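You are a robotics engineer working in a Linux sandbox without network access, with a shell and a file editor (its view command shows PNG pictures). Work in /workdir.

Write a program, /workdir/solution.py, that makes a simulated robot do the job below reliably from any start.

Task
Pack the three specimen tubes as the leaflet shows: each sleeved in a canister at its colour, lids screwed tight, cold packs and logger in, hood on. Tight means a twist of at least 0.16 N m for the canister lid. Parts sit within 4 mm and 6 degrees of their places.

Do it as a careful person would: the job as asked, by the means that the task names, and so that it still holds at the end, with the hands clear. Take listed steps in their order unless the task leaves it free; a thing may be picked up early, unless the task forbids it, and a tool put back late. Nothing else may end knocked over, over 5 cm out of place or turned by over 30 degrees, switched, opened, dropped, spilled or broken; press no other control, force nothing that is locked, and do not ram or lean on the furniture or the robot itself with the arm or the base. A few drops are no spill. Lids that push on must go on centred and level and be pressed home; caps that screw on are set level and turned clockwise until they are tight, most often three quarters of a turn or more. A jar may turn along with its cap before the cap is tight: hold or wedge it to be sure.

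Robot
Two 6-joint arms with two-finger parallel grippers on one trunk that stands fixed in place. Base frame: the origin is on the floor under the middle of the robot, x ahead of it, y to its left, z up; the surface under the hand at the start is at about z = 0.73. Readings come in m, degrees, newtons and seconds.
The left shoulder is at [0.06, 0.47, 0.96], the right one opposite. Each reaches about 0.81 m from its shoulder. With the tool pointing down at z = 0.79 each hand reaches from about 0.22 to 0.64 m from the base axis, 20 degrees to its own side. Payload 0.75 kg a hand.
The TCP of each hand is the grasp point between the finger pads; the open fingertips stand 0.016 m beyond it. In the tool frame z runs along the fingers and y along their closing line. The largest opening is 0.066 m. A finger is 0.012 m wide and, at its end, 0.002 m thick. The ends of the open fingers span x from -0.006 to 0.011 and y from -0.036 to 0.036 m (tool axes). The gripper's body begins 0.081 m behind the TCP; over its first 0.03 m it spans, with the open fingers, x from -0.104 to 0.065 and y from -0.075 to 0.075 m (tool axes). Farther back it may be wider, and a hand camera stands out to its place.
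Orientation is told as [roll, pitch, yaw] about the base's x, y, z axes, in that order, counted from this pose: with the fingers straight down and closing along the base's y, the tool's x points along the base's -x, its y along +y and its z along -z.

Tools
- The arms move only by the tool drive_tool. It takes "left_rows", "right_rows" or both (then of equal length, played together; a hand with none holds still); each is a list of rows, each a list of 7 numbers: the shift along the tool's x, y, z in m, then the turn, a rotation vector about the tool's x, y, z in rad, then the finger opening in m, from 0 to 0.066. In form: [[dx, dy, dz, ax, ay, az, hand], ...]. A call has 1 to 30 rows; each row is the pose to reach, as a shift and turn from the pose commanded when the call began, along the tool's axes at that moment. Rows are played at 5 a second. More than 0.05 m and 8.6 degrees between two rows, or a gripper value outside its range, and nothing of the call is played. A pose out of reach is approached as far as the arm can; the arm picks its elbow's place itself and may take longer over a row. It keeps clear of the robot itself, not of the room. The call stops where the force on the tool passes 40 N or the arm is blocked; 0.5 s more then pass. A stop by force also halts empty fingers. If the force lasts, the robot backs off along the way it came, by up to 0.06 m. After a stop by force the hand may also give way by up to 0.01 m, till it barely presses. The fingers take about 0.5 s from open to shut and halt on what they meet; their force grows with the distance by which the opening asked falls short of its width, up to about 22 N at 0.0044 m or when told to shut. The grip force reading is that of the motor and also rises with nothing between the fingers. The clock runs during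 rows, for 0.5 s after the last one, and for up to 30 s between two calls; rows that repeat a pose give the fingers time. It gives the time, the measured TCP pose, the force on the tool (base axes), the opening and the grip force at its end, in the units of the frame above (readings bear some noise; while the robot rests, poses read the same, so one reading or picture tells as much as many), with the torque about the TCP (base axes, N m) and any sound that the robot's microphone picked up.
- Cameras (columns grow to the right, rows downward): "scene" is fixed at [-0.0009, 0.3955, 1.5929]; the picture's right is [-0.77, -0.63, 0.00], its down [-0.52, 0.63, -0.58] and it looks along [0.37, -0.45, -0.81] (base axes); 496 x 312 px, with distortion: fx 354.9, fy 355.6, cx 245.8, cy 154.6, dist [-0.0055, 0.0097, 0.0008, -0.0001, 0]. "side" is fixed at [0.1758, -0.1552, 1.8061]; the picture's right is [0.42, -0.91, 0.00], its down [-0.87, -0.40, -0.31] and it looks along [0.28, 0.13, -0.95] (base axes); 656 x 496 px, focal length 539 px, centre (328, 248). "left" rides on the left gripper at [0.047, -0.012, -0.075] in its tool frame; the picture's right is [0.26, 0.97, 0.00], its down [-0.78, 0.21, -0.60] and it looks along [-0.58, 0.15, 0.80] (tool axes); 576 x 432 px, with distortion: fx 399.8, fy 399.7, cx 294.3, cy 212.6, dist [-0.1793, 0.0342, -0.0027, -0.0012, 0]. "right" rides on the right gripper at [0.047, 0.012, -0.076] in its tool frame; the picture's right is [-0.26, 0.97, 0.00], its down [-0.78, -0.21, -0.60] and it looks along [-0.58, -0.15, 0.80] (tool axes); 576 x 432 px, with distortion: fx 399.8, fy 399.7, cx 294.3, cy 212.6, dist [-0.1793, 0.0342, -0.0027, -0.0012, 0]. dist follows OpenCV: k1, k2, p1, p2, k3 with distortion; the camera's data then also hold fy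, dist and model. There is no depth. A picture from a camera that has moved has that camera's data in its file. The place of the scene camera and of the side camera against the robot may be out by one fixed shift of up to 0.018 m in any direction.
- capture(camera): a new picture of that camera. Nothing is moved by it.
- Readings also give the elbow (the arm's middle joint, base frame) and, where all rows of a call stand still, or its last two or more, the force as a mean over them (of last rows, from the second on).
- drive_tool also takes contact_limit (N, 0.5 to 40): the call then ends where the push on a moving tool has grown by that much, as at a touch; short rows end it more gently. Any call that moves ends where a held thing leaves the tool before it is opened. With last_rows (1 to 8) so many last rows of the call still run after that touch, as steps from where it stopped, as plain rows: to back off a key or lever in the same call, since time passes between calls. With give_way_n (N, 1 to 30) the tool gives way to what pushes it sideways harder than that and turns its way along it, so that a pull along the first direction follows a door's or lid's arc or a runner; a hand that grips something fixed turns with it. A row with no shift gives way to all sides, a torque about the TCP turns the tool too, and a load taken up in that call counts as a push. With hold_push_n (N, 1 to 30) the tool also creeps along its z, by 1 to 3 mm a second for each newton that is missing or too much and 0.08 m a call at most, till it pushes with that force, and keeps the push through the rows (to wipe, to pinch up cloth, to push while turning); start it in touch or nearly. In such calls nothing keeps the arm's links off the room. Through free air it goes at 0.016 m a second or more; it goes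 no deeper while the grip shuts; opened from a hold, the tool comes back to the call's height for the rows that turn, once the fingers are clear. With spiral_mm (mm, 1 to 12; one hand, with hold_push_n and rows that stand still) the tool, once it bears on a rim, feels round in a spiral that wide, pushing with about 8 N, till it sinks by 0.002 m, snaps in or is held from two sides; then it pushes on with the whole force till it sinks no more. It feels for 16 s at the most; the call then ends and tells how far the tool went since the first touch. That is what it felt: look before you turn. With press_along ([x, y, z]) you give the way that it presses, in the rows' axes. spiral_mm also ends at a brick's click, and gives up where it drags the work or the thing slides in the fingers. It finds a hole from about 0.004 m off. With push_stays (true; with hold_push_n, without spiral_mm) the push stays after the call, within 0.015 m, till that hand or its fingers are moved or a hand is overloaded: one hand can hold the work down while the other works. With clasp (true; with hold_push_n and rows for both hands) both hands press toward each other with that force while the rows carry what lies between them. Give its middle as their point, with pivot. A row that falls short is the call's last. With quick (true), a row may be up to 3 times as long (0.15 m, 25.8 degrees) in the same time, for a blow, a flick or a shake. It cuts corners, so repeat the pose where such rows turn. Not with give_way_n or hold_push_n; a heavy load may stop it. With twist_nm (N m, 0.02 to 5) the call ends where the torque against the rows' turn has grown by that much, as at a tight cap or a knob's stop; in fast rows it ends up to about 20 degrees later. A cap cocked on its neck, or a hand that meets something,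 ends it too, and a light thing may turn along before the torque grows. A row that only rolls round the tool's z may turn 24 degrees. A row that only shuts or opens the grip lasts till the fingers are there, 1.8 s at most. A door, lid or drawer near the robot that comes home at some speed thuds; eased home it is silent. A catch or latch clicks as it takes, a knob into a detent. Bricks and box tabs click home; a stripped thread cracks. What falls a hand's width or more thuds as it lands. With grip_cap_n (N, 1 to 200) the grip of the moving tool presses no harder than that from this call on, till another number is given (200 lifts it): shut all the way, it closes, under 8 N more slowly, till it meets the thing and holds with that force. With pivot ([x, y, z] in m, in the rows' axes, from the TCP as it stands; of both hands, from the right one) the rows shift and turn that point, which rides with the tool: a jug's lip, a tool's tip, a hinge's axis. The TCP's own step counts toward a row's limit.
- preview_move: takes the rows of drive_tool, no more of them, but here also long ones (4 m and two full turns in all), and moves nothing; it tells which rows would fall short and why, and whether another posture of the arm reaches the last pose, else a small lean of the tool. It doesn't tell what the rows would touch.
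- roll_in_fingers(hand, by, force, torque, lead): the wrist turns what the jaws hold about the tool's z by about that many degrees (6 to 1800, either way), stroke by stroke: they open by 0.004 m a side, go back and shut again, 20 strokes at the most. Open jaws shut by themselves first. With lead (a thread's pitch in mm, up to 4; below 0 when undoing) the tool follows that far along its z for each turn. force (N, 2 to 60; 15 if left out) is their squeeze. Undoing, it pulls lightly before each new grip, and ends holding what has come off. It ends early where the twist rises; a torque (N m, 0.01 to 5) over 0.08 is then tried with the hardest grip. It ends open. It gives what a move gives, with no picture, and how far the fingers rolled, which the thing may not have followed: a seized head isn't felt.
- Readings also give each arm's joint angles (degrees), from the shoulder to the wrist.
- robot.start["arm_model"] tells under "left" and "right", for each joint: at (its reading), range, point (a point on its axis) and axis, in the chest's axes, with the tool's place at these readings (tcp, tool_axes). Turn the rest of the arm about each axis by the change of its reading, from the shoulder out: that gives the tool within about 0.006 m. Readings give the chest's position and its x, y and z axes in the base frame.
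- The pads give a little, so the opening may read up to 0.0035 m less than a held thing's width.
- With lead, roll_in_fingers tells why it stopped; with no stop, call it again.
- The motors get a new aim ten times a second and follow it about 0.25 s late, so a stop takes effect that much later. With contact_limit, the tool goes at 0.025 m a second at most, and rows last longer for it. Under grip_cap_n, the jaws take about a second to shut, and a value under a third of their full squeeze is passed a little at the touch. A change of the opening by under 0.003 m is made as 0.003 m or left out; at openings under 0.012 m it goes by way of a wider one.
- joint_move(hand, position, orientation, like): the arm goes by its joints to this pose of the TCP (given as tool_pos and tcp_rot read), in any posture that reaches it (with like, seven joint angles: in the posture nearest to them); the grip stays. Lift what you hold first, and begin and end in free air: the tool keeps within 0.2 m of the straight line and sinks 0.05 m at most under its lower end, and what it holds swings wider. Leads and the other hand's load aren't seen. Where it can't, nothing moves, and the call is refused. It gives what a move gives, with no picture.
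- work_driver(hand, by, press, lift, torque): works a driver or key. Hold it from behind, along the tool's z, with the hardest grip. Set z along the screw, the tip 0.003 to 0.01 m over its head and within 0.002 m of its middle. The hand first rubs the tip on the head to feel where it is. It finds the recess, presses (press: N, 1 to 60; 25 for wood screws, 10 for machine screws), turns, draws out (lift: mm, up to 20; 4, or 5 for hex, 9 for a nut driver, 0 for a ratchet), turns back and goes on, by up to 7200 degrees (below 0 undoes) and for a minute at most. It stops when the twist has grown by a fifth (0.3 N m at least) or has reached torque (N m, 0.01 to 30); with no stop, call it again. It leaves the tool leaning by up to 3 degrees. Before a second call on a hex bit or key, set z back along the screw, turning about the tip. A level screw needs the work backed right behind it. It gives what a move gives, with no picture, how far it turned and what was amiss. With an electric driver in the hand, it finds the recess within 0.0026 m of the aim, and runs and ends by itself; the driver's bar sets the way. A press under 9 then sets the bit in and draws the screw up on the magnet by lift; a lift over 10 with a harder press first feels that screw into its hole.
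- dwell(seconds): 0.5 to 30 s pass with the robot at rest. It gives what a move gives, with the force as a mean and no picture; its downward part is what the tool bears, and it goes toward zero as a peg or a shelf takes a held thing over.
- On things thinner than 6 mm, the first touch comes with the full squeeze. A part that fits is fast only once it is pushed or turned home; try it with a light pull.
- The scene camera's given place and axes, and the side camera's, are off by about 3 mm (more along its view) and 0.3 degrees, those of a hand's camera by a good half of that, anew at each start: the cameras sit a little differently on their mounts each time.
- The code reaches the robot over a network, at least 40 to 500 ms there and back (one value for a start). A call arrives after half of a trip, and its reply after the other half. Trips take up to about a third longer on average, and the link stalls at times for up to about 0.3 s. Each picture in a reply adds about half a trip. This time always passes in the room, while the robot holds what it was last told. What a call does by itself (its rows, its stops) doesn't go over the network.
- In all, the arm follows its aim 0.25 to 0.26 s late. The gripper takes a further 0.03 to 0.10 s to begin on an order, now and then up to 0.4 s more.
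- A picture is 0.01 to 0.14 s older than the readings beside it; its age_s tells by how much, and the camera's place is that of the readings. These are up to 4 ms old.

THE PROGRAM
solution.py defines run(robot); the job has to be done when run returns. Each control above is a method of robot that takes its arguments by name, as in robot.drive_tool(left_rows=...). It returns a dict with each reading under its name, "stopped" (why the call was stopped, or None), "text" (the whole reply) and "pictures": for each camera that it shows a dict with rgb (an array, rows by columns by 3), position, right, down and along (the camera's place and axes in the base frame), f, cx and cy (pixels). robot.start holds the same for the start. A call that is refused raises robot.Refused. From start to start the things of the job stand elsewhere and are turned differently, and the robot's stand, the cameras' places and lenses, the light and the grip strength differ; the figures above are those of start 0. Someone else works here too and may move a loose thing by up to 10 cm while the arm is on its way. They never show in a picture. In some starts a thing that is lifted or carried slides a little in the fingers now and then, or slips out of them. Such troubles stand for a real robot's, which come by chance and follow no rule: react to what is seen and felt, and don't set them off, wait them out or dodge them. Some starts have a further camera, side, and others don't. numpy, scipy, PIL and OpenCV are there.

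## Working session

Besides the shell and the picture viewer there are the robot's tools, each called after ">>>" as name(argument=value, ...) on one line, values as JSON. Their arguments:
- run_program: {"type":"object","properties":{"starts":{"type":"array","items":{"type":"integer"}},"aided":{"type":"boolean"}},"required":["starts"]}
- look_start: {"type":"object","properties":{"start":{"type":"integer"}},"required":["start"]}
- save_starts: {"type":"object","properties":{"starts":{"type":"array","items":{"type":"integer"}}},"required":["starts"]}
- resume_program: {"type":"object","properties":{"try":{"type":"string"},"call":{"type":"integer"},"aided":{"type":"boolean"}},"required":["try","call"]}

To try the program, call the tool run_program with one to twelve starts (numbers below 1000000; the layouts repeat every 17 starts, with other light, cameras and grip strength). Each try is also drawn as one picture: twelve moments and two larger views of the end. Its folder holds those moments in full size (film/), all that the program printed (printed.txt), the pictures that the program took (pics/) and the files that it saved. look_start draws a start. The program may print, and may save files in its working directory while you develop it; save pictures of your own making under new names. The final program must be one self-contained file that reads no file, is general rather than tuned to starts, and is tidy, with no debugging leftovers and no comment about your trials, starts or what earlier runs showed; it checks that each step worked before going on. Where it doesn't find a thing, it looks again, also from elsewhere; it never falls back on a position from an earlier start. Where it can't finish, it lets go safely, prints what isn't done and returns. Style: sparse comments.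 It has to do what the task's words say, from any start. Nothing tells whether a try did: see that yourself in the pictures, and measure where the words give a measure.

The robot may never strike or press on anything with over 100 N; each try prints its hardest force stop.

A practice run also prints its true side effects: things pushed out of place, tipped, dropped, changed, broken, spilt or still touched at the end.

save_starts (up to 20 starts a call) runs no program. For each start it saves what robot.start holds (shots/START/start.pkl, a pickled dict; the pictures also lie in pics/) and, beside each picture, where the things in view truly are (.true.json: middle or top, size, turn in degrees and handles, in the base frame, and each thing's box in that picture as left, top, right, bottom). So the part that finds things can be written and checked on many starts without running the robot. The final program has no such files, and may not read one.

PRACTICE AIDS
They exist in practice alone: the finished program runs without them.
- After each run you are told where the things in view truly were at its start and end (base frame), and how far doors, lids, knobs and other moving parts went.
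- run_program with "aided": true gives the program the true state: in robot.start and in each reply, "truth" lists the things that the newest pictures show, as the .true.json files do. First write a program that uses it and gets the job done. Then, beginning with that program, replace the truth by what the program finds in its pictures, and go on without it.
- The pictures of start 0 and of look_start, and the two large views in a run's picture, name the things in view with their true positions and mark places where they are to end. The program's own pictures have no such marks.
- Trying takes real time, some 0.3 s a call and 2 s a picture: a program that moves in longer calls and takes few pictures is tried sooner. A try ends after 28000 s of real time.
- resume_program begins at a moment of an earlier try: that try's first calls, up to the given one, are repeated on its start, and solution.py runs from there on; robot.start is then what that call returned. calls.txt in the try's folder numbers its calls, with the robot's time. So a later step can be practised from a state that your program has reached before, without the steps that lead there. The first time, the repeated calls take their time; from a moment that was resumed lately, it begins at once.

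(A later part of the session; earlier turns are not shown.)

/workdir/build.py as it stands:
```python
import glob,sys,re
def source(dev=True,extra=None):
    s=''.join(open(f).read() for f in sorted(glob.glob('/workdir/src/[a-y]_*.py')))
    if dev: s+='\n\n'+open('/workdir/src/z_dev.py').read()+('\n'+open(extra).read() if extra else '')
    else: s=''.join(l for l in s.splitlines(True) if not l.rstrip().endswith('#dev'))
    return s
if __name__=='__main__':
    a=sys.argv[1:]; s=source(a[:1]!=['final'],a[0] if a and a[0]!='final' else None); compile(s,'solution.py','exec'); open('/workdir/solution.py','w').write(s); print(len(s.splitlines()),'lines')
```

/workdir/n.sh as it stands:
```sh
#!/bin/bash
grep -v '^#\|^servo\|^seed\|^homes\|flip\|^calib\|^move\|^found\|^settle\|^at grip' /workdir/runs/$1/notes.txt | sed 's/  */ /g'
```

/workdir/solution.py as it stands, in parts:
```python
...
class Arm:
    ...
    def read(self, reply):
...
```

```bash
cd /workdir && for r in runs/024_start*; do echo $r; ./n.sh ${r#runs/} | grep "^stroke\|^lid " | awk '/^stroke/{s=$0; n++} /^lid /{print "   ", n, substr(s,1,130), "|", $0; n=0}' | cut -c1-200; done | head -120
```

```text
runs/024_start100
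    6 stroke right tilt 28 728 50.4 [ 2. 1.1 -1.2] [-0.17 0.06 0.01] stopped in row 5 (right hand): the torque grew by the amount | lid (-0.1 -78.1 101.6 | yaw -30.0 tilt 1.1)
    1 stroke right tilt 28 2 49.7 [0.2 0.8 3.9] [ 0.03 -0.2 -0.08] stopped in row 3 (right hand): the torque grew by the amount | lid (-0.3 -77.7 101.8 | yaw -29.9 tilt 1.7)
    11 stroke left tilt 42 724 49.4 [ 0.5 -2.3 -0.9] [-0.22 -0.25 0.23] stopped in row 7 (left hand): the torque grew by the amount  | lid (1.9 -1.6 102.5 | yaw -120.3 tilt 1.5)
    1 stroke left tilt 42 5 49.4 [0.4 1.4 3.8] [-0.18 -0.14 -0.12] stopped in row 3 (left hand): the torque grew by the amount  | lid (1.1 0.7 100.6 | yaw -120.2 tilt 0.7)
    8 stroke left tilt 35 726 50.9 [0.5 0.9 0.4] [-0.17 -0.11 -0.03] stopped in row 4 (left hand): the torque grew by the amount  | lid (1.2 78.7 101.2 | yaw -74.9 tilt 0.7)
    1 stroke left tilt 28 5 50.9 [1.2 0.4 1.5] [-0.18 -0.11 -0.09] stopped in row 3 (left hand): the torque grew by the amount  | lid (0.9 79.0 101.1 | yaw -74.9 tilt 0.6)
runs/024_start101
    6 stroke right tilt 28 723 49.9 [ 0.9 0.4 -1.8] [-0.09 0.02 -0.03] stopped in row 4 (right hand): the torque grew by the amount | lid (1.4 -78.0 101.8 | yaw -30.2 tilt 2.4)
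    1 stroke right tilt 28 6 49.5 [-0.4 1.8 2.7] [ 0.06 -0.26 -0.11] stopped in row 3 (right hand): the torque grew by the amount | lid (-0.0 -77.4 101.6 | yaw -30.2 tilt 1.6)
    13 stroke left tilt 42 731 49.5 [0.8 0.7 2.6] [-0.17 -0.02 -0.06] stopped in row 3 (left hand): the torque grew by the amount  | lid (1.8 -0.2 100.2 | yaw -90.0 tilt 0.7)
    1 stroke left tilt 42 11 49.5 [2.3 0.9 3.3] [-0.15 -0.06 -0.01] stopped in row 3 (left hand): the torque grew by the amount  | lid (1.6 0.1 100.2 | yaw -90.0 tilt 0.9)
    8 stroke left tilt 35 731 49.5 [ 1.7 0.2 -0.3] [ 0.12 0.27 -0.01] stopped in row 6 (left hand): the torque grew by the amount  | lid (1.2 76.7 101.1 | yaw 15.1 tilt 1.8)
    1 stroke left tilt 35 6 49.5 [1.7 2.9 2.9] [-0.12 -0.05 -0.1 ] stopped in row 3 (left hand): the torque grew by the amount  | lid (1.1 78.6 101.5 | yaw 15.1 tilt 1.7)
runs/024_start109
    5 stroke right tilt 35 718 50.7 [-1.2 4.1 -1. ] [ 0.2 -0.19 0.38] the torque is high | lid (1.3 -78.5 101.6 | yaw 179.9 tilt 1.2)
    1 stroke right tilt 28 8 49.3 [-1.7 0.9 1.7] [ 0.02 -0.09 -0.07] stopped in row 3 (right hand): the torque grew by the amount | lid (-0.8 -78.4 101.8 | yaw 180.0 tilt 1.6)
    7 stroke left tilt 28 743 49.3 [ 0.5 -2.4 -1.2] [ 0.31 0.15 -0.01] stopped in row 5 (left hand): the torque grew by the amount  | lid (0.4 -0.1 101.8 | yaw 14.8 tilt 1.9)
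    1 stroke left tilt 21 6 49.3 [0.5 2. 1.7] [-0.14 0.01 -0.04] stopped in row 3 (left hand): the torque grew by the amount  | lid (-0.1 0.6 100.8 | yaw 14.8 tilt 2.0)
    5 stroke left tilt 0 737 49.3 [-2.3 -4.4 -1.7] [-0.17 -0.02 -0.05] stopped in row 7 (left hand): the torque grew by the amount  | lid (0.1 78.2 101.2 | yaw 15.0 tilt 0.4)
    1 stroke left tilt 0 2 50.7 [ 1.5 0.5 -1. ] [-0.1 0.01 -0.1 ] stopped in row 3 (left hand): the torque grew by the amount  | lid (0.8 78.4 100.5 | yaw 15.1 tilt 1.2)
runs/024_start110
    6 stroke right tilt 28 728 50.5 [ 1.4 1. -1.9] [ 0.01 -0.05 -0.01] stopped in row 5 (right hand): the torque grew by the amount | lid (1.2 -77.7 101.1 | yaw 0.0 tilt 1.8)
    1 stroke right tilt 28 2 50.2 [-0.9 0.8 3.6] [-0.01 -0.14 -0.06] stopped in row 3 (right hand): the torque grew by the amount | lid (-0.7 -78.2 101.6 | yaw -0.0 tilt 1.5)
    8 stroke left tilt 21 720 50.2 [ 0.2 -0.1 2.8] [-0.15 -0.09 -0.1 ] stopped in row 3 (left hand): the torque grew by the amount  | lid (0.6 0.9 100.7 | yaw -75.1 tilt 1.2)
    1 stroke left tilt 28 6 49.0 [-0.4 0.2 2.9] [-0.21 -0.03 -0.1 ] stopped in row 3 (left hand): the torque grew by the amount  | lid (0.0 1.0 101.1 | yaw -75.1 tilt 1.8)
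    5 stroke left tilt 0 729 49.4 [-1.6 -3.3 -2.8] [-0.16 -0.1 0.01] stopped in row 4 (left hand): the torque grew by the amount  | lid (0.5 77.8 100.5 | yaw -59.9 tilt 0.7)
    1 stroke left tilt 7 2 50.2 [0.3 0.8 0.2] [-0.19 -0.15 -0.08] stopped in row 3 (left hand): the torque grew by the amount  | lid (0.5 78.5 100.2 | yaw -59.8 tilt 1.4)
runs/024_start114
    6 stroke right tilt 21 716 50.8 [-1.4 -0.1 0.3] [ 0.08 -0.15 0. ] stopped in row 6 (right hand): the torque grew by the amount | lid (-0.3 -78.8 101.4 | yaw -74.9 tilt 1.9)
    1 stroke right tilt 21 10 51.1 [-1.4 1.9 3.2] [ 0.07 -0.11 -0.06] stopped in row 4 (right hand): the torque grew by the amount | lid (0.4 -78.2 101.6 | yaw -74.9 tilt 1.9)
    8 stroke left tilt 21 724 49.7 [1.8 1.1 1.8] [-0.19 -0.08 -0.02] stopped in row 3 (left hand): the torque grew by the amount  | lid (-0.5 0.3 100.9 | yaw -60.0 tilt 1.6)
    1 stroke left tilt 21 4 50.6 [0.8 1.4 2.7] [-0.11 -0.07 -0.09] stopped in row 3 (left hand): the torque grew by the amount  | lid (-0.3 1.1 101.7 | yaw -60.0 tilt 1.3)
    5 stroke left tilt 0 739 50.1 [-2.2 -1.5 -6.1] [ 0.02 0.11 -0.07] stopped in row 7 (left hand): the torque grew by the amount  | lid (0.4 78.1 100.9 | yaw -45.0 tilt 0.4)
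    1 stroke left tilt 7 16 49.5 [ 1.8 -0.6 -1.6] [-0.09 -0.01 -0.01] stopped in row 4 (left hand): the torque grew by the amount  | lid (0.9 78.3 100.9 | yaw -45.0 tilt 0.9)
runs/024_start117
    6 stroke right tilt 28 724 50.4 [ 0.7 1.4 -1.1] [-0.19 0.13 0.05] stopped in row 4 (right hand): the torque grew by the amount | lid (1.8 -77.5 101.5 | yaw -30.1 tilt 1.3)
    1 stroke right tilt 28 1 49.8 [-1.3 0.3 3.6] [ 0.02 -0.08 -0.03] stopped in row 3 (right hand): the torque grew by the amount | lid (-0.5 -77.8 101.4 | yaw -30.0 tilt 1.5)
    12 stroke left tilt 43 723 50.4 [0.3 1.2 2.5] [-0.2 -0.06 -0.11] stopped in row 3 (left hand): the torque grew by the amount  | lid (1.0 0.4 101.4 | yaw 60.0 tilt 0.7)
    1 stroke left tilt 42 4 49.2 [1.4 0.8 4.3] [-0.1 -0.06 -0.08] stopped in row 3 (left hand): the torque grew by the amount  | lid (1.1 1.4 100.6 | yaw 60.0 tilt 0.8)
    9 stroke left tilt 28 726 49.5 [-1.4 1.8 2.4] [-0.15 -0.06 -0.05] stopped in row 3 (left hand): the torque grew by the amount  | lid (1.4 78.6 100.8 | yaw -90.0 tilt 0.4)
    1 stroke left tilt 28 9 49.5 [2.7 1.6 3.7] [-0.12 -0.08 0. ] stopped in row 4 (left hand): the torque grew by the amount  | lid (1.4 78.9 100.8 | yaw -90.0 tilt 1.2)
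runs/024_start118
    6 stroke right tilt 28 726 49.3 [ 0.1 1.4 -1.1] [-0.22 0.18 0.05] stopped in row 5 (right hand): the torque grew by the amount | lid (0.8 -78.0 101.5 | yaw -30.1 tilt 1.0)
    1 stroke right tilt 28 7 49.3 [-1.4 3.1 3.8] [ 0.02 -0.09 -0.03] stopped in row 3 (right hand): the torque grew by the amount | lid (0.4 -78.2 101.4 | yaw -30.2 tilt 1.4)
    12 stroke left tilt 42 715 50.0 [3.5 1. 0. ] [ 0.08 0.32 -0.19] stopped in row 6 (left hand): the torque grew by the amount  | lid (1.3 -1.2 101.9 | yaw -135.0 tilt 0.5)
    1 stroke left tilt 42 5 50.8 [-0. 1.6 3.7] [-0.15 -0.07 -0.12] stopped in row 3 (left hand): the torque grew by the amount  | lid (1.5 -0.4 100.3 | yaw -135.0 tilt 0.6)
    8 stroke left tilt 35 726 49.6 [-0.1 0.9 1.1] [-0.17 -0.06 -0.04] stopped in row 4 (left hand): the torque grew by the amount  | lid (1.7 77.4 100.8 | yaw 14.9 tilt 0.9)
    1 stroke left tilt 35 5 49.3 [1.2 1.7 2.3] [-0.15 -0.05 -0.1 ] stopped in row 3 (left hand): the torque grew by the amount  | lid (1.3 78.5 100.9 | yaw 15.0 tilt 1.5)
runs/024_start85
    5 stroke right tilt 0 723 50.8 [ 3.9 -3.9 -1.1] [-0.18 0.03 -0.11] stopped in row 5 (right hand): the torque grew by the amount | lid (1.2 -78.1 100.3 | yaw -15.2 tilt 1.1)
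    1 stroke right tilt 0 2 50.8 [ 0. 1.1 -0.4] [-0.07 0.13 -0.02] stopped in row 3 (right hand): the torque grew by the amount | lid (0.6 -77.3 100.3 | yaw -15.1 tilt 1.0)
    5 stroke right tilt 0 722 50.8 [ 5.6 -1.6 -2.3] [ 0.03 0.03 -0.04] stopped in row 5 (right hand): the torque grew by the amount | lid (1.1 0.3 100.8 | yaw 135.3 tilt 1.3)
    1 stroke right tilt 0 3 50.8 [-0.1 1.6 -0.3] [-0.02 0.09 -0.03] stopped in row 3 (right hand): the torque grew by the amount | lid (0.6 0.4 100.5 | yaw 135.3 tilt 1.0)
    6 stroke left tilt 21 717 50.5 [-0.7 -1.4 -0.8] [-0.09 -0.11 0.12] stopped in row 7 (left hand): the torque grew by the amount  | lid (0.5 78.4 101.5 | yaw -75.2 tilt 1.6)
    1 stroke left tilt 21 5 49.3 [-0.3 1.2 2.8] [-0.14 0.01 -0.03] stopped in row 3 (left hand): the torque grew by the amount  | lid (0.6 79.1 100.8 | yaw -75.3 tilt 2.3)
runs/024_start89
    5 stroke right tilt 0 726 49.4 [ 4. -2.5 -0.5] [-0.1 0.1 -0.02] stopped in row 5 (right hand): the torque grew by the amount | lid (1.2 -77.7 100.4 | yaw -30.3 tilt 1.0)
    1 stroke right tilt 0 5 49.2 [ 0.6 0.5 -0.2] [-0.09 0.17 -0.04] stopped in row 3 (right hand): the torque grew by the amount | lid (0.5 -77.0 100.2 | yaw -30.2 tilt 1.3)
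    6 stroke right tilt 21 723 49.4 [0.2 0. 3.3] [ 0.07 -0.13 -0.2 ] stopped in row 3 (right hand): the torque grew by the amount | lid (0.8 0.8 101.7 | yaw 60.0 tilt 1.9)
    1 stroke right tilt 21 10 49.4 [-1. 3.1 3.3] [ 0.11 -0.21 -0.1 ] stopped in row 4 (right hand): the torque grew by the amount | lid (0.3 0.3 101.1 | yaw 60.1 tilt 1.5)
    7 stroke left tilt 28 717 50.2 [ 1.2 -1.5 -2.1] [ 0.07 -0.11 0.12] stopped in row 8 (left hand): the torque grew by the amount  | lid (0.8 77.8 101.4 | yaw 59.9 tilt 1.7)
    1 stroke left tilt 28 9 49.4 [1.5 1. 3.8] [-0.19 -0.08 -0.09] stopped in row 4 (left hand): the torque grew by the amount  | lid (1.2 78.5 100.9 | yaw 59.9 tilt 1.1)
runs/024_start92
    6 stroke right tilt 28 729 49.5 [-0.3 0.5 1.1] [ 0.05 -0.15 -0.02] stopped in row 8 (right hand): the torque grew by the amount | lid (-0.1 -78.8 101.5 | yaw 179.9 tilt 1.9)
    1 stroke right tilt 21 8 49.5 [-0.4 4. -0.6] [ 0.1 -0.21 -0.14] stopped in row 4 (right hand): the torque grew by the amount | lid (-0.2 -78.3 101.6 | yaw 179.9 tilt 2.1)
    8 stroke left tilt 21 722 50.4 [0.6 0.3 0.6] [-0.15 -0.02 -0.05] stopped in row 3 (left hand): the torque grew by the amount  | lid (-0.3 -0.6 100.8 | yaw 14.9 tilt 1.6)
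    1 stroke left tilt 28 7 49.4 [1.3 1.2 2.8] [-0.2 -0.04 -0.06] stopped in row 3 (left hand): the torque grew by the amount  | lid (0.3 0.5 101.2 | yaw 14.9 tilt 1.7)
    5 stroke left tilt 0 738 49.5 [-0.2 -2.7 -2.4] [ 0.02 0.09 -0.01] stopped in row 7 (left hand): the torque grew by the amount  | lid (0.3 78.2 101.3 | yaw 14.9 tilt 0.5)
    1 stroke left tilt 7 4 50.8 [1.1 0.5 0.4] [-0.17 -0.12 -0.11] stopped in row 3 (left hand): the torque grew by the amount  | lid (-0.2 78.3 101.2 | yaw 15.0 tilt 0.9)
runs/024_start93
    6 stroke right tilt 28 730 49.3 [ 1.9 1.2 -1.3] [-0.17 0.08 0.01] stopped in row 5 (right hand): the torque grew by the amount | lid (0.7 -77.4 101.6 | yaw -14.9 tilt 1.9)
    1 stroke right tilt 28 11 49.6 [-1.8 2.7 -0. ] [ 0.07 -0.17 0.03] stopped in row 3 (right hand): the torque grew by the amount | lid (0.5 -78.2 101.7 | yaw -14.9 tilt 1.7)
    7 stroke left tilt 35 723 50.7 [0.4 0.1 1.9] [-0.2 -0.05 -0.09] stopped in row 3 (left hand): the torque grew by the amount  | lid (0.3 0.2 101.4 | yaw -60.0 tilt 1.5)
    1 stroke left tilt 28 3 51.0 [ 0.2 -0.2 3.1] [-0.19 -0.05 -0.05] stopped in row 3 (left hand): the torque grew by the amount  | lid (0.0 0.5 101.4 | yaw -60.0 tilt 1.6)
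    5 stroke left tilt 0 732 49.3 [-2. -6.3 -1.6] [ 0.08 -0.02 -0.02] stopped in row 5 (left hand): the torque grew by the amount  | lid (-0.3 78.2 101.1 | yaw -60.1 tilt 0.6)
    1 stroke left tilt 0 6 49.6 [-0. 0.4 0.6] [-0.21 -0.2 -0.25] stopped in row 3 (left hand): the torque grew by the amount  | lid (0.2 78.9 100.4 | yaw -60.1 tilt 1.3)
runs/024_start97
    6 stroke right tilt 21 714 50.8 [-0.6 1. 1.9] [ 0.04 -0.12 0. ] stopped in row 6 (right hand): the torque grew by the amount | lid (0.4 -78.6 101.1 | yaw -75.0 tilt 2.2)
    1 stroke right tilt 21 6 50.8 [-0.3 0.6 2.6] [ 0.02 -0.11 -0.19] stopped in row 3 (right hand): the torque grew by the amount | lid (0.7 -78.1 101.5 | yaw -75.1 tilt 1.9)
    6 stroke left tilt 28 718 50.0 [ 2.1 0.3 -0.8] [-0.38 -0.27 0.39] the torque is high | lid (0.0 0.8 101.9 | yaw -60.0 tilt 0.3)
    1 stroke left tilt 21 6 50.4 [-0.1 0.6 2.6] [-0.19 -0.05 0.01] stopped in row 3 (left hand): the torque grew by the amount  | lid (-0.3 1.0 101.3 | yaw -59.9 tilt 0.7)
    5 stroke left tilt 0 726 49.8 [-3.5 -4.3 -1.5] [-0.16 -0.14 -0.28] stopped in row 5 (left hand): the torque grew by the amount  | lid (0.0 77.8 100.4 | yaw -45.1 tilt 0.5)
    1 stroke left tilt 7 6 50.4 [1.3 0.4 0.4] [-0.16 -0.04 -0.07] stopped in row 3 (left hand): the torque grew by the amount  | lid (-0.3 78.5 101.0 | yaw -45.2 tilt 1.0)
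```

View /workdir/runs/024_start100/film.png

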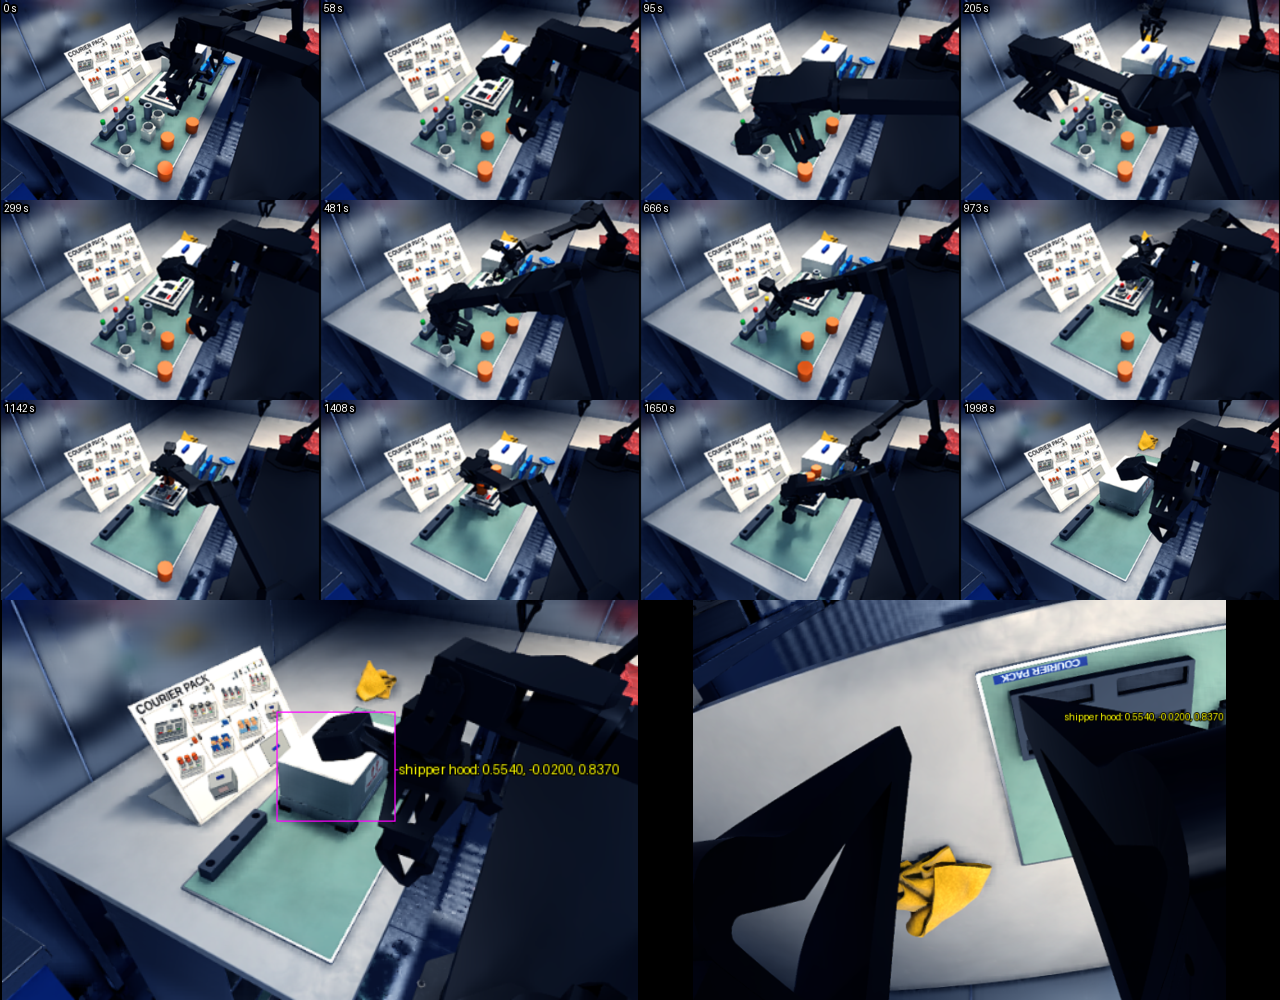

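```bash
cd /workdir && grep -n -B22 -A14 "SETBACK" runs/024_start118/notes.txt | grep -v "servo" | cut -c1-190
```

```text
1369-#652 drive_tool 
1371-move left 35 [-53.61  47.43 -32.65  11.79  37.05 -63.33]
1372-#653 drive_tool 
1373-#654 drive_tool 
1375-put cold pack right 2 (57.0 -63.0 77.0 | yaw 90.0 tilt 0.0) rise 20 tilt 44
1376-#655 capture right
1377-#656 capture left
1378-measure cold pack 2 0.71 140 [ 0.  -0.9 -2.4  1.2 -1.1 -1.1] (59.3 -64.1 105.4 | yaw 88.4 tilt 1.7)
1379-orient cold pack (59.3 -64.1 105.4 | yaw 88.4 tilt 1.7) [ 0.  -2.7] [ 1.5 -3.2]
1380-#657 drive_tool 
1382-settle right [-2.3 -0.2 -1.6]
1383-#658 drive_tool 
1385-settle right [-2.8  0.1  0.1]
1386-#659 drive_tool 
1388-settle right [-3.6 -0.1 -0.2]
1389-#660 drive_tool 
1390-  down to 22 miss [-2.8  -2.59 -9.68] [-7.9 -2.5  1.7] None
1391:SETBACK out of the right arm's reach 
1392-#661 drive_tool 
1393-plan cold pack 4.5 held goal
1394-move right 5 [ 20.19  60.68 -53.28  44.09  70.85 -79.54]
1395-#662 drive_tool 
1397-put cold pack right 2 (55.9 -63.0 72.0 | yaw 90.0 tilt 3.0) rise 15 tilt 43
1398-#663 capture right
1399-#664 capture left
1400-measure cold pack 2 0.75 137 [-0.3 -0.  -0.   0.2  0.2  0.3] (55.9 -63.1 109.3 | yaw 90.0 tilt 3.1)
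1401-orient cold pack (55.9 -63.1 109.3 | yaw 90.0 tilt 3.1) [ 0.  -3.5] [ 1.5 -4. ]
1402-#665 drive_tool 
1404-settle right [-1.1  2.1  0. ]
1405-#666 drive_tool 
```

```bash
cd /workdir && python build.py final && awk 'length>120' solution.py; grep -n "note(\|show(\|mmdeg\|#dev\|open(\|pickle\|truth" solution.py; grep -n "#" solution.py | cut -c1-160; sed -n 1,60p solution.py
```

```text
2738 lines
23:# A fit or a plan that breaks down numerically counts as a setback, too.
27:# ---------------------------------------------------------------- geometry
123:# ---------------------------------------------------------------- arm kinematics, in the shoulder's frame
197:# ---------------------------------------------------------------- shapes, built from convex solids (sizes in mm)
344:# ---------------------------------------------------------------- pictures
506:# ---------------------------------------------------------------- the bench, its parts and the gripper
693:# ---------------------------------------------------------------- one arm: its calibration and its motion
946:# ---------------------------------------------------------------- seeing
1511:# ---------------------------------------------------------------- planning
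2020:# ---------------------------------------------------------------- looking about and moving
2204:# ---------------------------------------------------------------- handling the parts
2398:                # The hood hides the bench from the hand that bears it, so that camera's place is in doubt.
2574:            # Standing on its head, it is taken as if upright; its letters turn it about in the hand.
2602:# ---------------------------------------------------------------- the job
"""Packs three specimen tubes into the shipper, in the order of the leaflet.

The world frame has its origin on the table under the middle of the tray. Lengths are in m, except in the shapes.
"""
import copy
import functools
import itertools
import math

import cv2
import numpy as np
from scipy.spatial.transform import Rotation

DEG, MM = math.pi / 180, 0.001
EYE = np.eye(3)
EX, EY, EZ = EYE


class Setback(Exception):
    """A step did not work and may be tried again."""


# A fit or a plan that breaks down numerically counts as a setback, too.
TROUBLES = (Setback, ValueError, LookupError)


# ---------------------------------------------------------------- geometry

def vec(*a):
    return np.array(a, float)


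def norm(v):
    return np.sqrt(np.sum(np.square(v), -1))


def unit(v):
    return v / np.maximum(norm(v), 1e-12)[..., None]


def spin(axis, angle):
    R = np.zeros(np.shape(angle) + (3, 3))
    i, j = (axis + 1) % 3, (axis + 2) % 3
    R[..., axis, axis] = 1
    R[..., i, i] = R[..., j, j] = np.cos(angle)
    R[..., j, i], R[..., i, j] = np.sin(angle), -np.sin(angle)
    return R


def rx(angle):
    return spin(0, angle)


def ry(angle):
    return spin(1, angle)


def rz(angle):
    return spin(2, angle)
```

```bash
cd /workdir && cat > /tmp/un.py <<'EOF'
import ast,re,collections
s=open('/workdir/solution.py').read(); t=ast.parse(s)
words=collections.Counter(re.findall(r'[A-Za-z_]\w*',s))
for n in ast.walk(t):
    if isinstance(n,(ast.FunctionDef,ast.ClassDef)) and words[n.name]<2 and not n.name.startswith('__'): print('def',n.name,n.lineno)
    if isinstance(n,ast.Name) and isinstance(n.ctx,ast.Store) and words[n.id]<2: print('name',n.id,n.lineno)
    if isinstance(n,ast.Attribute) and isinstance(n.ctx,ast.Store) and words[n.attr]<2: print('attr',n.attr,n.lineno)
for f in ast.walk(t):
    if isinstance(f,ast.FunctionDef):
        st={n.id for n in ast.walk(f) if isinstance(n,ast.Name) and isinstance(n.ctx,ast.Store)}|{a.arg for a in f.args.args}
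        ld={n.id for n in ast.walk(f) if isinstance(n,ast.Name) and isinstance(n.ctx,ast.Load)}
        u=st-ld-{'_','self'}
        if u: print('local',f.name,f.lineno,u)
import builtins
defined={n.id for n in ast.walk(t) if isinstance(n,ast.Name) and isinstance(n.ctx,ast.Store)}|{n.name for n in ast.walk(t) if isinstance(n,(ast.FunctionDef,ast.ClassDef,ast.ExceptHandler))}|{n.arg for n in ast.walk(t) if isinstance(n,ast.arg)}|set(dir(builtins))|{'copy','functools','itertools','math','cv2','np','Rotation'}
print('undefined',{n.id for n in ast.walk(t) if isinstance(n,ast.Name)}-defined)
EOF
python /tmp/un.py; grep -n "print(" solution.py; sed -n 506,692p solution.py
```

```text
local hunt 1444 {'score'}
local __init__ 2039 {'score'}
local taste 2365 {'q'}
undefined set()
2730:        print('Packed: all steps are done.')
2732:        print(f'Stopped ({setback}). Not done: {", ".join(to_do)}.')
2738:            print(f'The {arm.name} arm stays where it is: {setback}.')
# ---------------------------------------------------------------- the bench, its parts and the gripper

MAT_TOP, RACK_FLOOR, TRAY_FLOOR, LEDGE, TRAY_TOP = 8, 12, 24, 44, 59
MAT_X, MAT_Y, MAT_BORDER = (-195, 138.6), (-426, 430), 5
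TABLE_FRONT, TABLE_LEFT = -255, 500
POCKETS = [(0, 78), (0, 0), (0, -78)]
SLOTS = [(-57, 63), (57, 63), (57, -63), (-57, -63)]
LOGGER_SLOT, LABEL_X = (-57, 0), -35
TUBE_HOLES = [(105, 210), (105, 290), (105, 370)]
RACK_SLOTS = [(x, y) for x in (-153, -97) for y in (-227, -343)]
STAND = (-155, -60)
COLOURS = {'red': (240, 35, 40), 'yellow': (250, 220, 55), 'green': (22, 190, 65)}
WHITE, SLATE, GREY = (235, 228, 222), (40, 45, 62), (130, 128, 130)


def tray_shape(labels):
    holes = []
    for lx, ly, (x, y) in ([(47.1, 47.1, p) for p in POCKETS] + [(19.5, 84.4, p) for p in SLOTS]
                           + [(17.3, 27.4, LOGGER_SLOT)]):
        holes += [Solid(rect(lx, ly, x, y), TRAY_FLOOR, TRAY_TOP - 1.99, (125, 122, 125), (35, 38, 48), edges='lb'),
                  Solid(rect(lx, ly, x, y), TRAY_TOP - 2, TRAY_TOP + 0.01, WHITE, GREY, rect(lx + 4, ly + 4, x, y), '')]
    return Shape([Solid(rect(186, 260.2), MAT_TOP, LEDGE, WHITE, (55, 65, 75), edges='lw'),
                  Solid(rect(152.2, 226.5), LEDGE - 0.1, TRAY_TOP - 2, WHITE, (60, 62, 70), edges='lb'),
                  Solid(rect(152.2, 226.5), TRAY_TOP - 2, TRAY_TOP, WHITE, GREY, rect(148.2, 222.5), '')]
                 + [Solid(rect(11.3, 33.4, LABEL_X, y), TRAY_TOP - 1, TRAY_TOP + 0.1, COLOURS[name], edges='l')
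                    for name, (_, y) in zip(labels, POCKETS)], holes)


def slab(xs, ys, z0, z1, top, wall=None, edges='l'):
    return Shape([Solid(rect(np.ptp(xs), np.ptp(ys), np.mean(xs), np.mean(ys)), z0, z1, top, wall, edges=edges)])


def rack(lx, ly, x, y, top):
    return Body(Shape([Solid(rect(lx, ly, x, y), MAT_TOP, top, SLATE, (18, 20, 28))]), slop=0.8 * MM)


MAT = Body(slab(MAT_X, MAT_Y, 0, MAT_TOP, (110, 150, 130), (110, 150, 130)), slop=2 * MM)
TABLE = Body(slab((TABLE_FRONT, 700), (-1500, TABLE_LEFT), -30, 0, (190, 182, 182)), slop=4 * MM)
RACKS = [rack(33.5, 199, 105.4, 290.5, 36.7), rack(92, 220, -125, -285.3, 22.8), rack(35.5, 47.4, *STAND, 23.2)]
PEDESTAL = Shape([Solid(rect(520, 960, -140), -360, -113, SLATE), Solid(circle(212), -114, -65, SLATE)])
LEAFLET = Body(slab((0, 40), (-300, 300), 0, 340, WHITE), pose((0.15, 0, 0), ry(22 * DEG)))


class Kind:
    """A sort of part: its shape, its turns about z that look alike, the axes that may point up and its grips."""

    def __init__(self, name, shape, turns, ups, grips, mass, stands=False):
        self.name, self.shape, self.mass, self.stands = name, shape, mass, stands
        self.detour = 2.5
        self.round = turns > 4
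        self.turns = pose(R=rz(np.arange(turns) * 2 * math.pi / turns))
        self.ups, self.half = ups, shape.hi[2]
        self.grips, self.widths, self.costs = map(np.array, zip(*grips))
        fine = clearance(apply(self.grips, PALM), 0.0, [Body(shape)]) > 3 * MM
        self.grips, self.widths, self.costs = self.grips[fine], self.widths[fine], self.costs[fine]
        rings = [(s.low, s.high) for s in shape.solids]
        self.skin = np.vstack([(a + t * (b - a))[::4 if len(a) > 16 else 1] for a, b in rings for t in (0, 0.5, 1)])
        if not self.round:
            self.skin = np.vstack([self.skin] + [box_points(s.middle - s.half, s.middle + s.half, 0.03)
                                                 for s in shape.solids[:1]])

    def height(self, T):
        """How far the origin lies above the lowest point."""
        return -(self.shape.corners @ T[2, :3]).min()


def box_points(lo, hi, step):
    pts = grid(*(np.linspace(a, b, int((b - a) / step) + 2) for a, b in zip(lo, hi)))
    return pts[(np.isclose(pts, lo) | np.isclose(pts, hi)).any(1)]


def grips(frame, width, points, leans=range(-105, 106, 7), shorts=(0, 5, 9), cost=0.0):
    """Tool poses that close along the y of frame on points (x, y, z, cost), leaning off its z."""
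    return [(pose(vec(*p[:3]) * MM, frame @ ry(lean * DEG) @ DOWN) @ pose(vec(-2, 0, -4 - short) * MM),
             width * MM, cost + p[3] + 0.02 * short ** 2) for p in points for lean in leans for short in shorts]


def on_axis(*heights):
    return [(0, 0, z, cost) for z, cost in heights]


FINGER_Z = vec(16, 12, 7, 1, -6, -14, -22, -31, -40, -50, -60, -70)
FINGER = np.vstack([np.c_[np.interp(FINGER_Z, (-60, 16), x), np.interp(FINGER_Z, (-70, 16), y), FINGER_Z]
                    for x in ((-35, -6), (-5, 2.5), (25, 11)) for y in ((0, 0), (42, 3))]) * MM
FINGERTIP = vec(2.5, 0, 16) * MM
BLOCKS = [((-38, -75, -115), (20, 75, -73)), ((-104, -22, -125), (-38, 22, -77)), ((20, -28, -105), (62, 28, -75))]
PALM = np.vstack([box_points(vec(*lo) * MM, vec(*hi) * MM, 0.024) for lo, hi in BLOCKS])
PALM = PALM[PALM[:, 2] > -0.106]


def finger_points(opening):
    half = FINGER + (0, opening / 2, 0)
    return np.vstack([half, half * (1, -1, 1)])


@functools.lru_cache(100)
def gripper_shape(opening, grow=0.0):
    """Fingers in slices, and the blocks behind them."""
    def cut(z, side):
        x = [np.interp(z, (-60, 16), ends) for ends in ((-35 - grow, -6 - grow), (25 + grow, 11 + grow))]
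        y = np.interp(z, (-70, 16), (42, 3))
        return rect(x[1] - x[0], y + grow, np.mean(x), side * (opening / MM + y + grow) / 2)
    levels = (-70, 16 + grow) if grow else (-70, -50, -34, -20, -8, 4, 16)
    fingers = [Solid(cut(a, side), a, b, SLATE, high=cut(b, side))
               for a, b in zip(levels, levels[1:]) for side in (1, -1)]
    blocks = [slab((lo[0], hi[0]), (lo[1], hi[1]), lo[2], hi[2], SLATE).solids[0] for lo, hi in BLOCKS]
    return Shape(fingers + blocks + [Solid(rect(70, 70), -230, -110, SLATE)])


IVORY, FOAM, ORANGE, BLUE = (225, 215, 200), (165, 168, 185), (250, 120, 50), (45, 140, 245)
CHARCOAL, INK, NAVY = (45, 48, 62), (12, 16, 27), (35, 85, 240)
CANISTER = Kind(
    'canister',
    Shape([Solid(rect(46, 46, cut=3.4), -33, 18.6, IVORY, (120, 125, 115)),
           Solid(circle(44), 18, 33, IVORY, (150, 150, 140), edges='lw')],
          [Solid(circle(37.1), -30, 33.1, (100, 100, 100), (55, 57, 62), edges='l')]),
    4, (EZ, EY, -EZ), grips(EYE, 46, on_axis((16, 0.3), (11, 0), (0, 0), (-12, 0.2))), 0.04, True)
SLEEVE = Kind(
    'sleeve',
    Shape([Solid(circle(35.3), -36, 38, FOAM, (65, 75, 90), edges='lw'),
           Solid(circle(32), -38, -36, FOAM, (65, 75, 90), circle(35.3), 'b')],
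          [Solid(circle(18), -35, 38.1, (15, 15, 22), (15, 15, 22), edges='l')]),
    24, (EZ, EY, -EZ), grips(EYE, 35.3, on_axis((33, 0.6), (28, 0.2), (20, 0), (5, 0), (-12, 0.2))), 0.01, True)
TUBES = {name: Kind(
    name + ' tube',
    Shape([Solid(circle(16.5), -42, -13, (150, 135, 95), (115, 105, 80), edges='w'),
           Solid(circle(13), -44, -42, (150, 135, 95), (115, 105, 80), circle(16.5), 'b'),
           Solid(circle(16.5), -13, 30, (170, 170, 175), (135, 140, 155), edges='w'),
           Solid(circle(17.1), 29, 44, colour, vec(*colour) * 0.6)]),
    24, (EZ, EY), grips(EYE, 17, on_axis((38, 0.2), (33, 0), (20, 0), (0, 0), (-20, 0.2))), 0.015)
    for name, colour in COLOURS.items()}
LID = Kind(
    'lid',
    Shape([Solid(circle(51.7), -25, 25, ORANGE, (160, 55, 15))],
          [Solid(circle(45), -25.1, 22, (110, 40, 12), (70, 22, 8), edges='b')]),
    24, (EZ, EY, -EZ), grips(EYE, 52, on_axis((17, 0.3), (10, 0), (0, 0), (-10, 0.2))), 0.03, True)
PACK = Kind(
    'cold pack',
    Shape([Solid(rect(83, 18, cut=3.3), -30, 30, BLUE, (8, 50, 130), edges='blw'),
           Solid(rect(83, 18, cut=3.3), 30, 33, BLUE, (30, 120, 230), rect(77, 12, cut=1.6), 'l'),
           Solid(rect(77, 12, cut=1.6), -33, -30, BLUE, (8, 50, 130), rect(83, 18, cut=3.3), 'b'),
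           Solid(rect(56, 18.1), 14, 24, (130, 185, 245), (35, 70, 140), edges='')]),
    2, (EZ, EY, EX),
    grips(EYE, 18, [(x, 0, z, (x / 30) ** 2 + c) for x in (0, -15, 15, -28, 28) for z, c in ((24, 0.3), (16, 0))]
          + [(x, 0, 25, 3.0) for x in (-36, 36)], range(-91, 92, 7), (0, 6))
    + [grip for a in (90, -90) for grip in grips(rx(a * DEG), 66, [(0, 0, 0, 0)], (-14, -7, 0, 7, 14), (14,), -3.0)],
    0.08)
LOGGER = Kind(
    'logger',
    Shape([Solid(rect(26, 16, cut=2), -32, 32, CHARCOAL, INK),
           Solid(rect(26, 16, cut=2), 32, 34, CHARCOAL, INK, rect(22, 12, cut=0.9), ''),
           Solid(rect(22, 12, cut=0.9), -34, -32, CHARCOAL, INK, rect(26, 16, cut=2), 'b'),
           Solid(rect(20, 0.1, 0, -8), 17, 29, (150, 175, 160), (55, 80, 85)),
           Solid(rect(7, 1, 0, -8), 6.5, 13.5, (30, 160, 70), (12, 70, 40), edges='')]),
    1, (EZ, EY, -EY, EX, -EX),
    [grip for k in range(4) for grip in grips(rz(k * 90 * DEG), 26 if k % 2 else 16,
                                              on_axis((29, 0.4), (24, 0.1), (10, 0), (-10, 0.2)))], 0.03)
HOOD = Kind(
    'hood',
    Shape([Solid(rect(259.6, 185, cut=2), -63, 37.1, (245, 240, 235), (65, 75, 85)),
           Solid(rect(79.5, 19.6, cut=2), 37, 61, NAVY, (5, 20, 110), edges='bw'),
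           Solid(rect(79.5, 19.6, cut=2), 61, 63, NAVY, (25, 70, 220), rect(75.5, 15.6, cut=1), 'b')]),
    1, (EZ,),
    [grip for k in (0, 2) for grip in grips(rz(k * 90 * DEG), 20, [(x, 0, 54, (x / 10) ** 2) for x in (0, -8, 8)],
                                            range(-63, 64, 3), (0, 3))], 0.25)


HOMES = {PACK: RACK_SLOTS, LOGGER: [STAND], **{kind: TUBE_HOLES for kind in TUBES.values()}}
ACROSS = rz(-90 * DEG)


class Part(Body):
    """goal is where it is meant to go, placed whether it sits there, and vague whether it needs a closer look.

    odds are the evidence for its pose and for those, turned about, that have the same outline.
    """

    def __init__(self, kind, T):
        super().__init__(kind.shape, T, 0.35 * MM)
        self.kind = kind
        self.holder, self.goal, self.placed = None, None, False
        self.merit, self.seen, self.vague = 0.0, 0, False
        self.odds = np.zeros({SLEEVE: 2, LID: 2, PACK: 2, LOGGER: 4}.get(kind, 0))
        if kind is PACK:
            self.odds[1] = -1.2 * T[2, 2]
```

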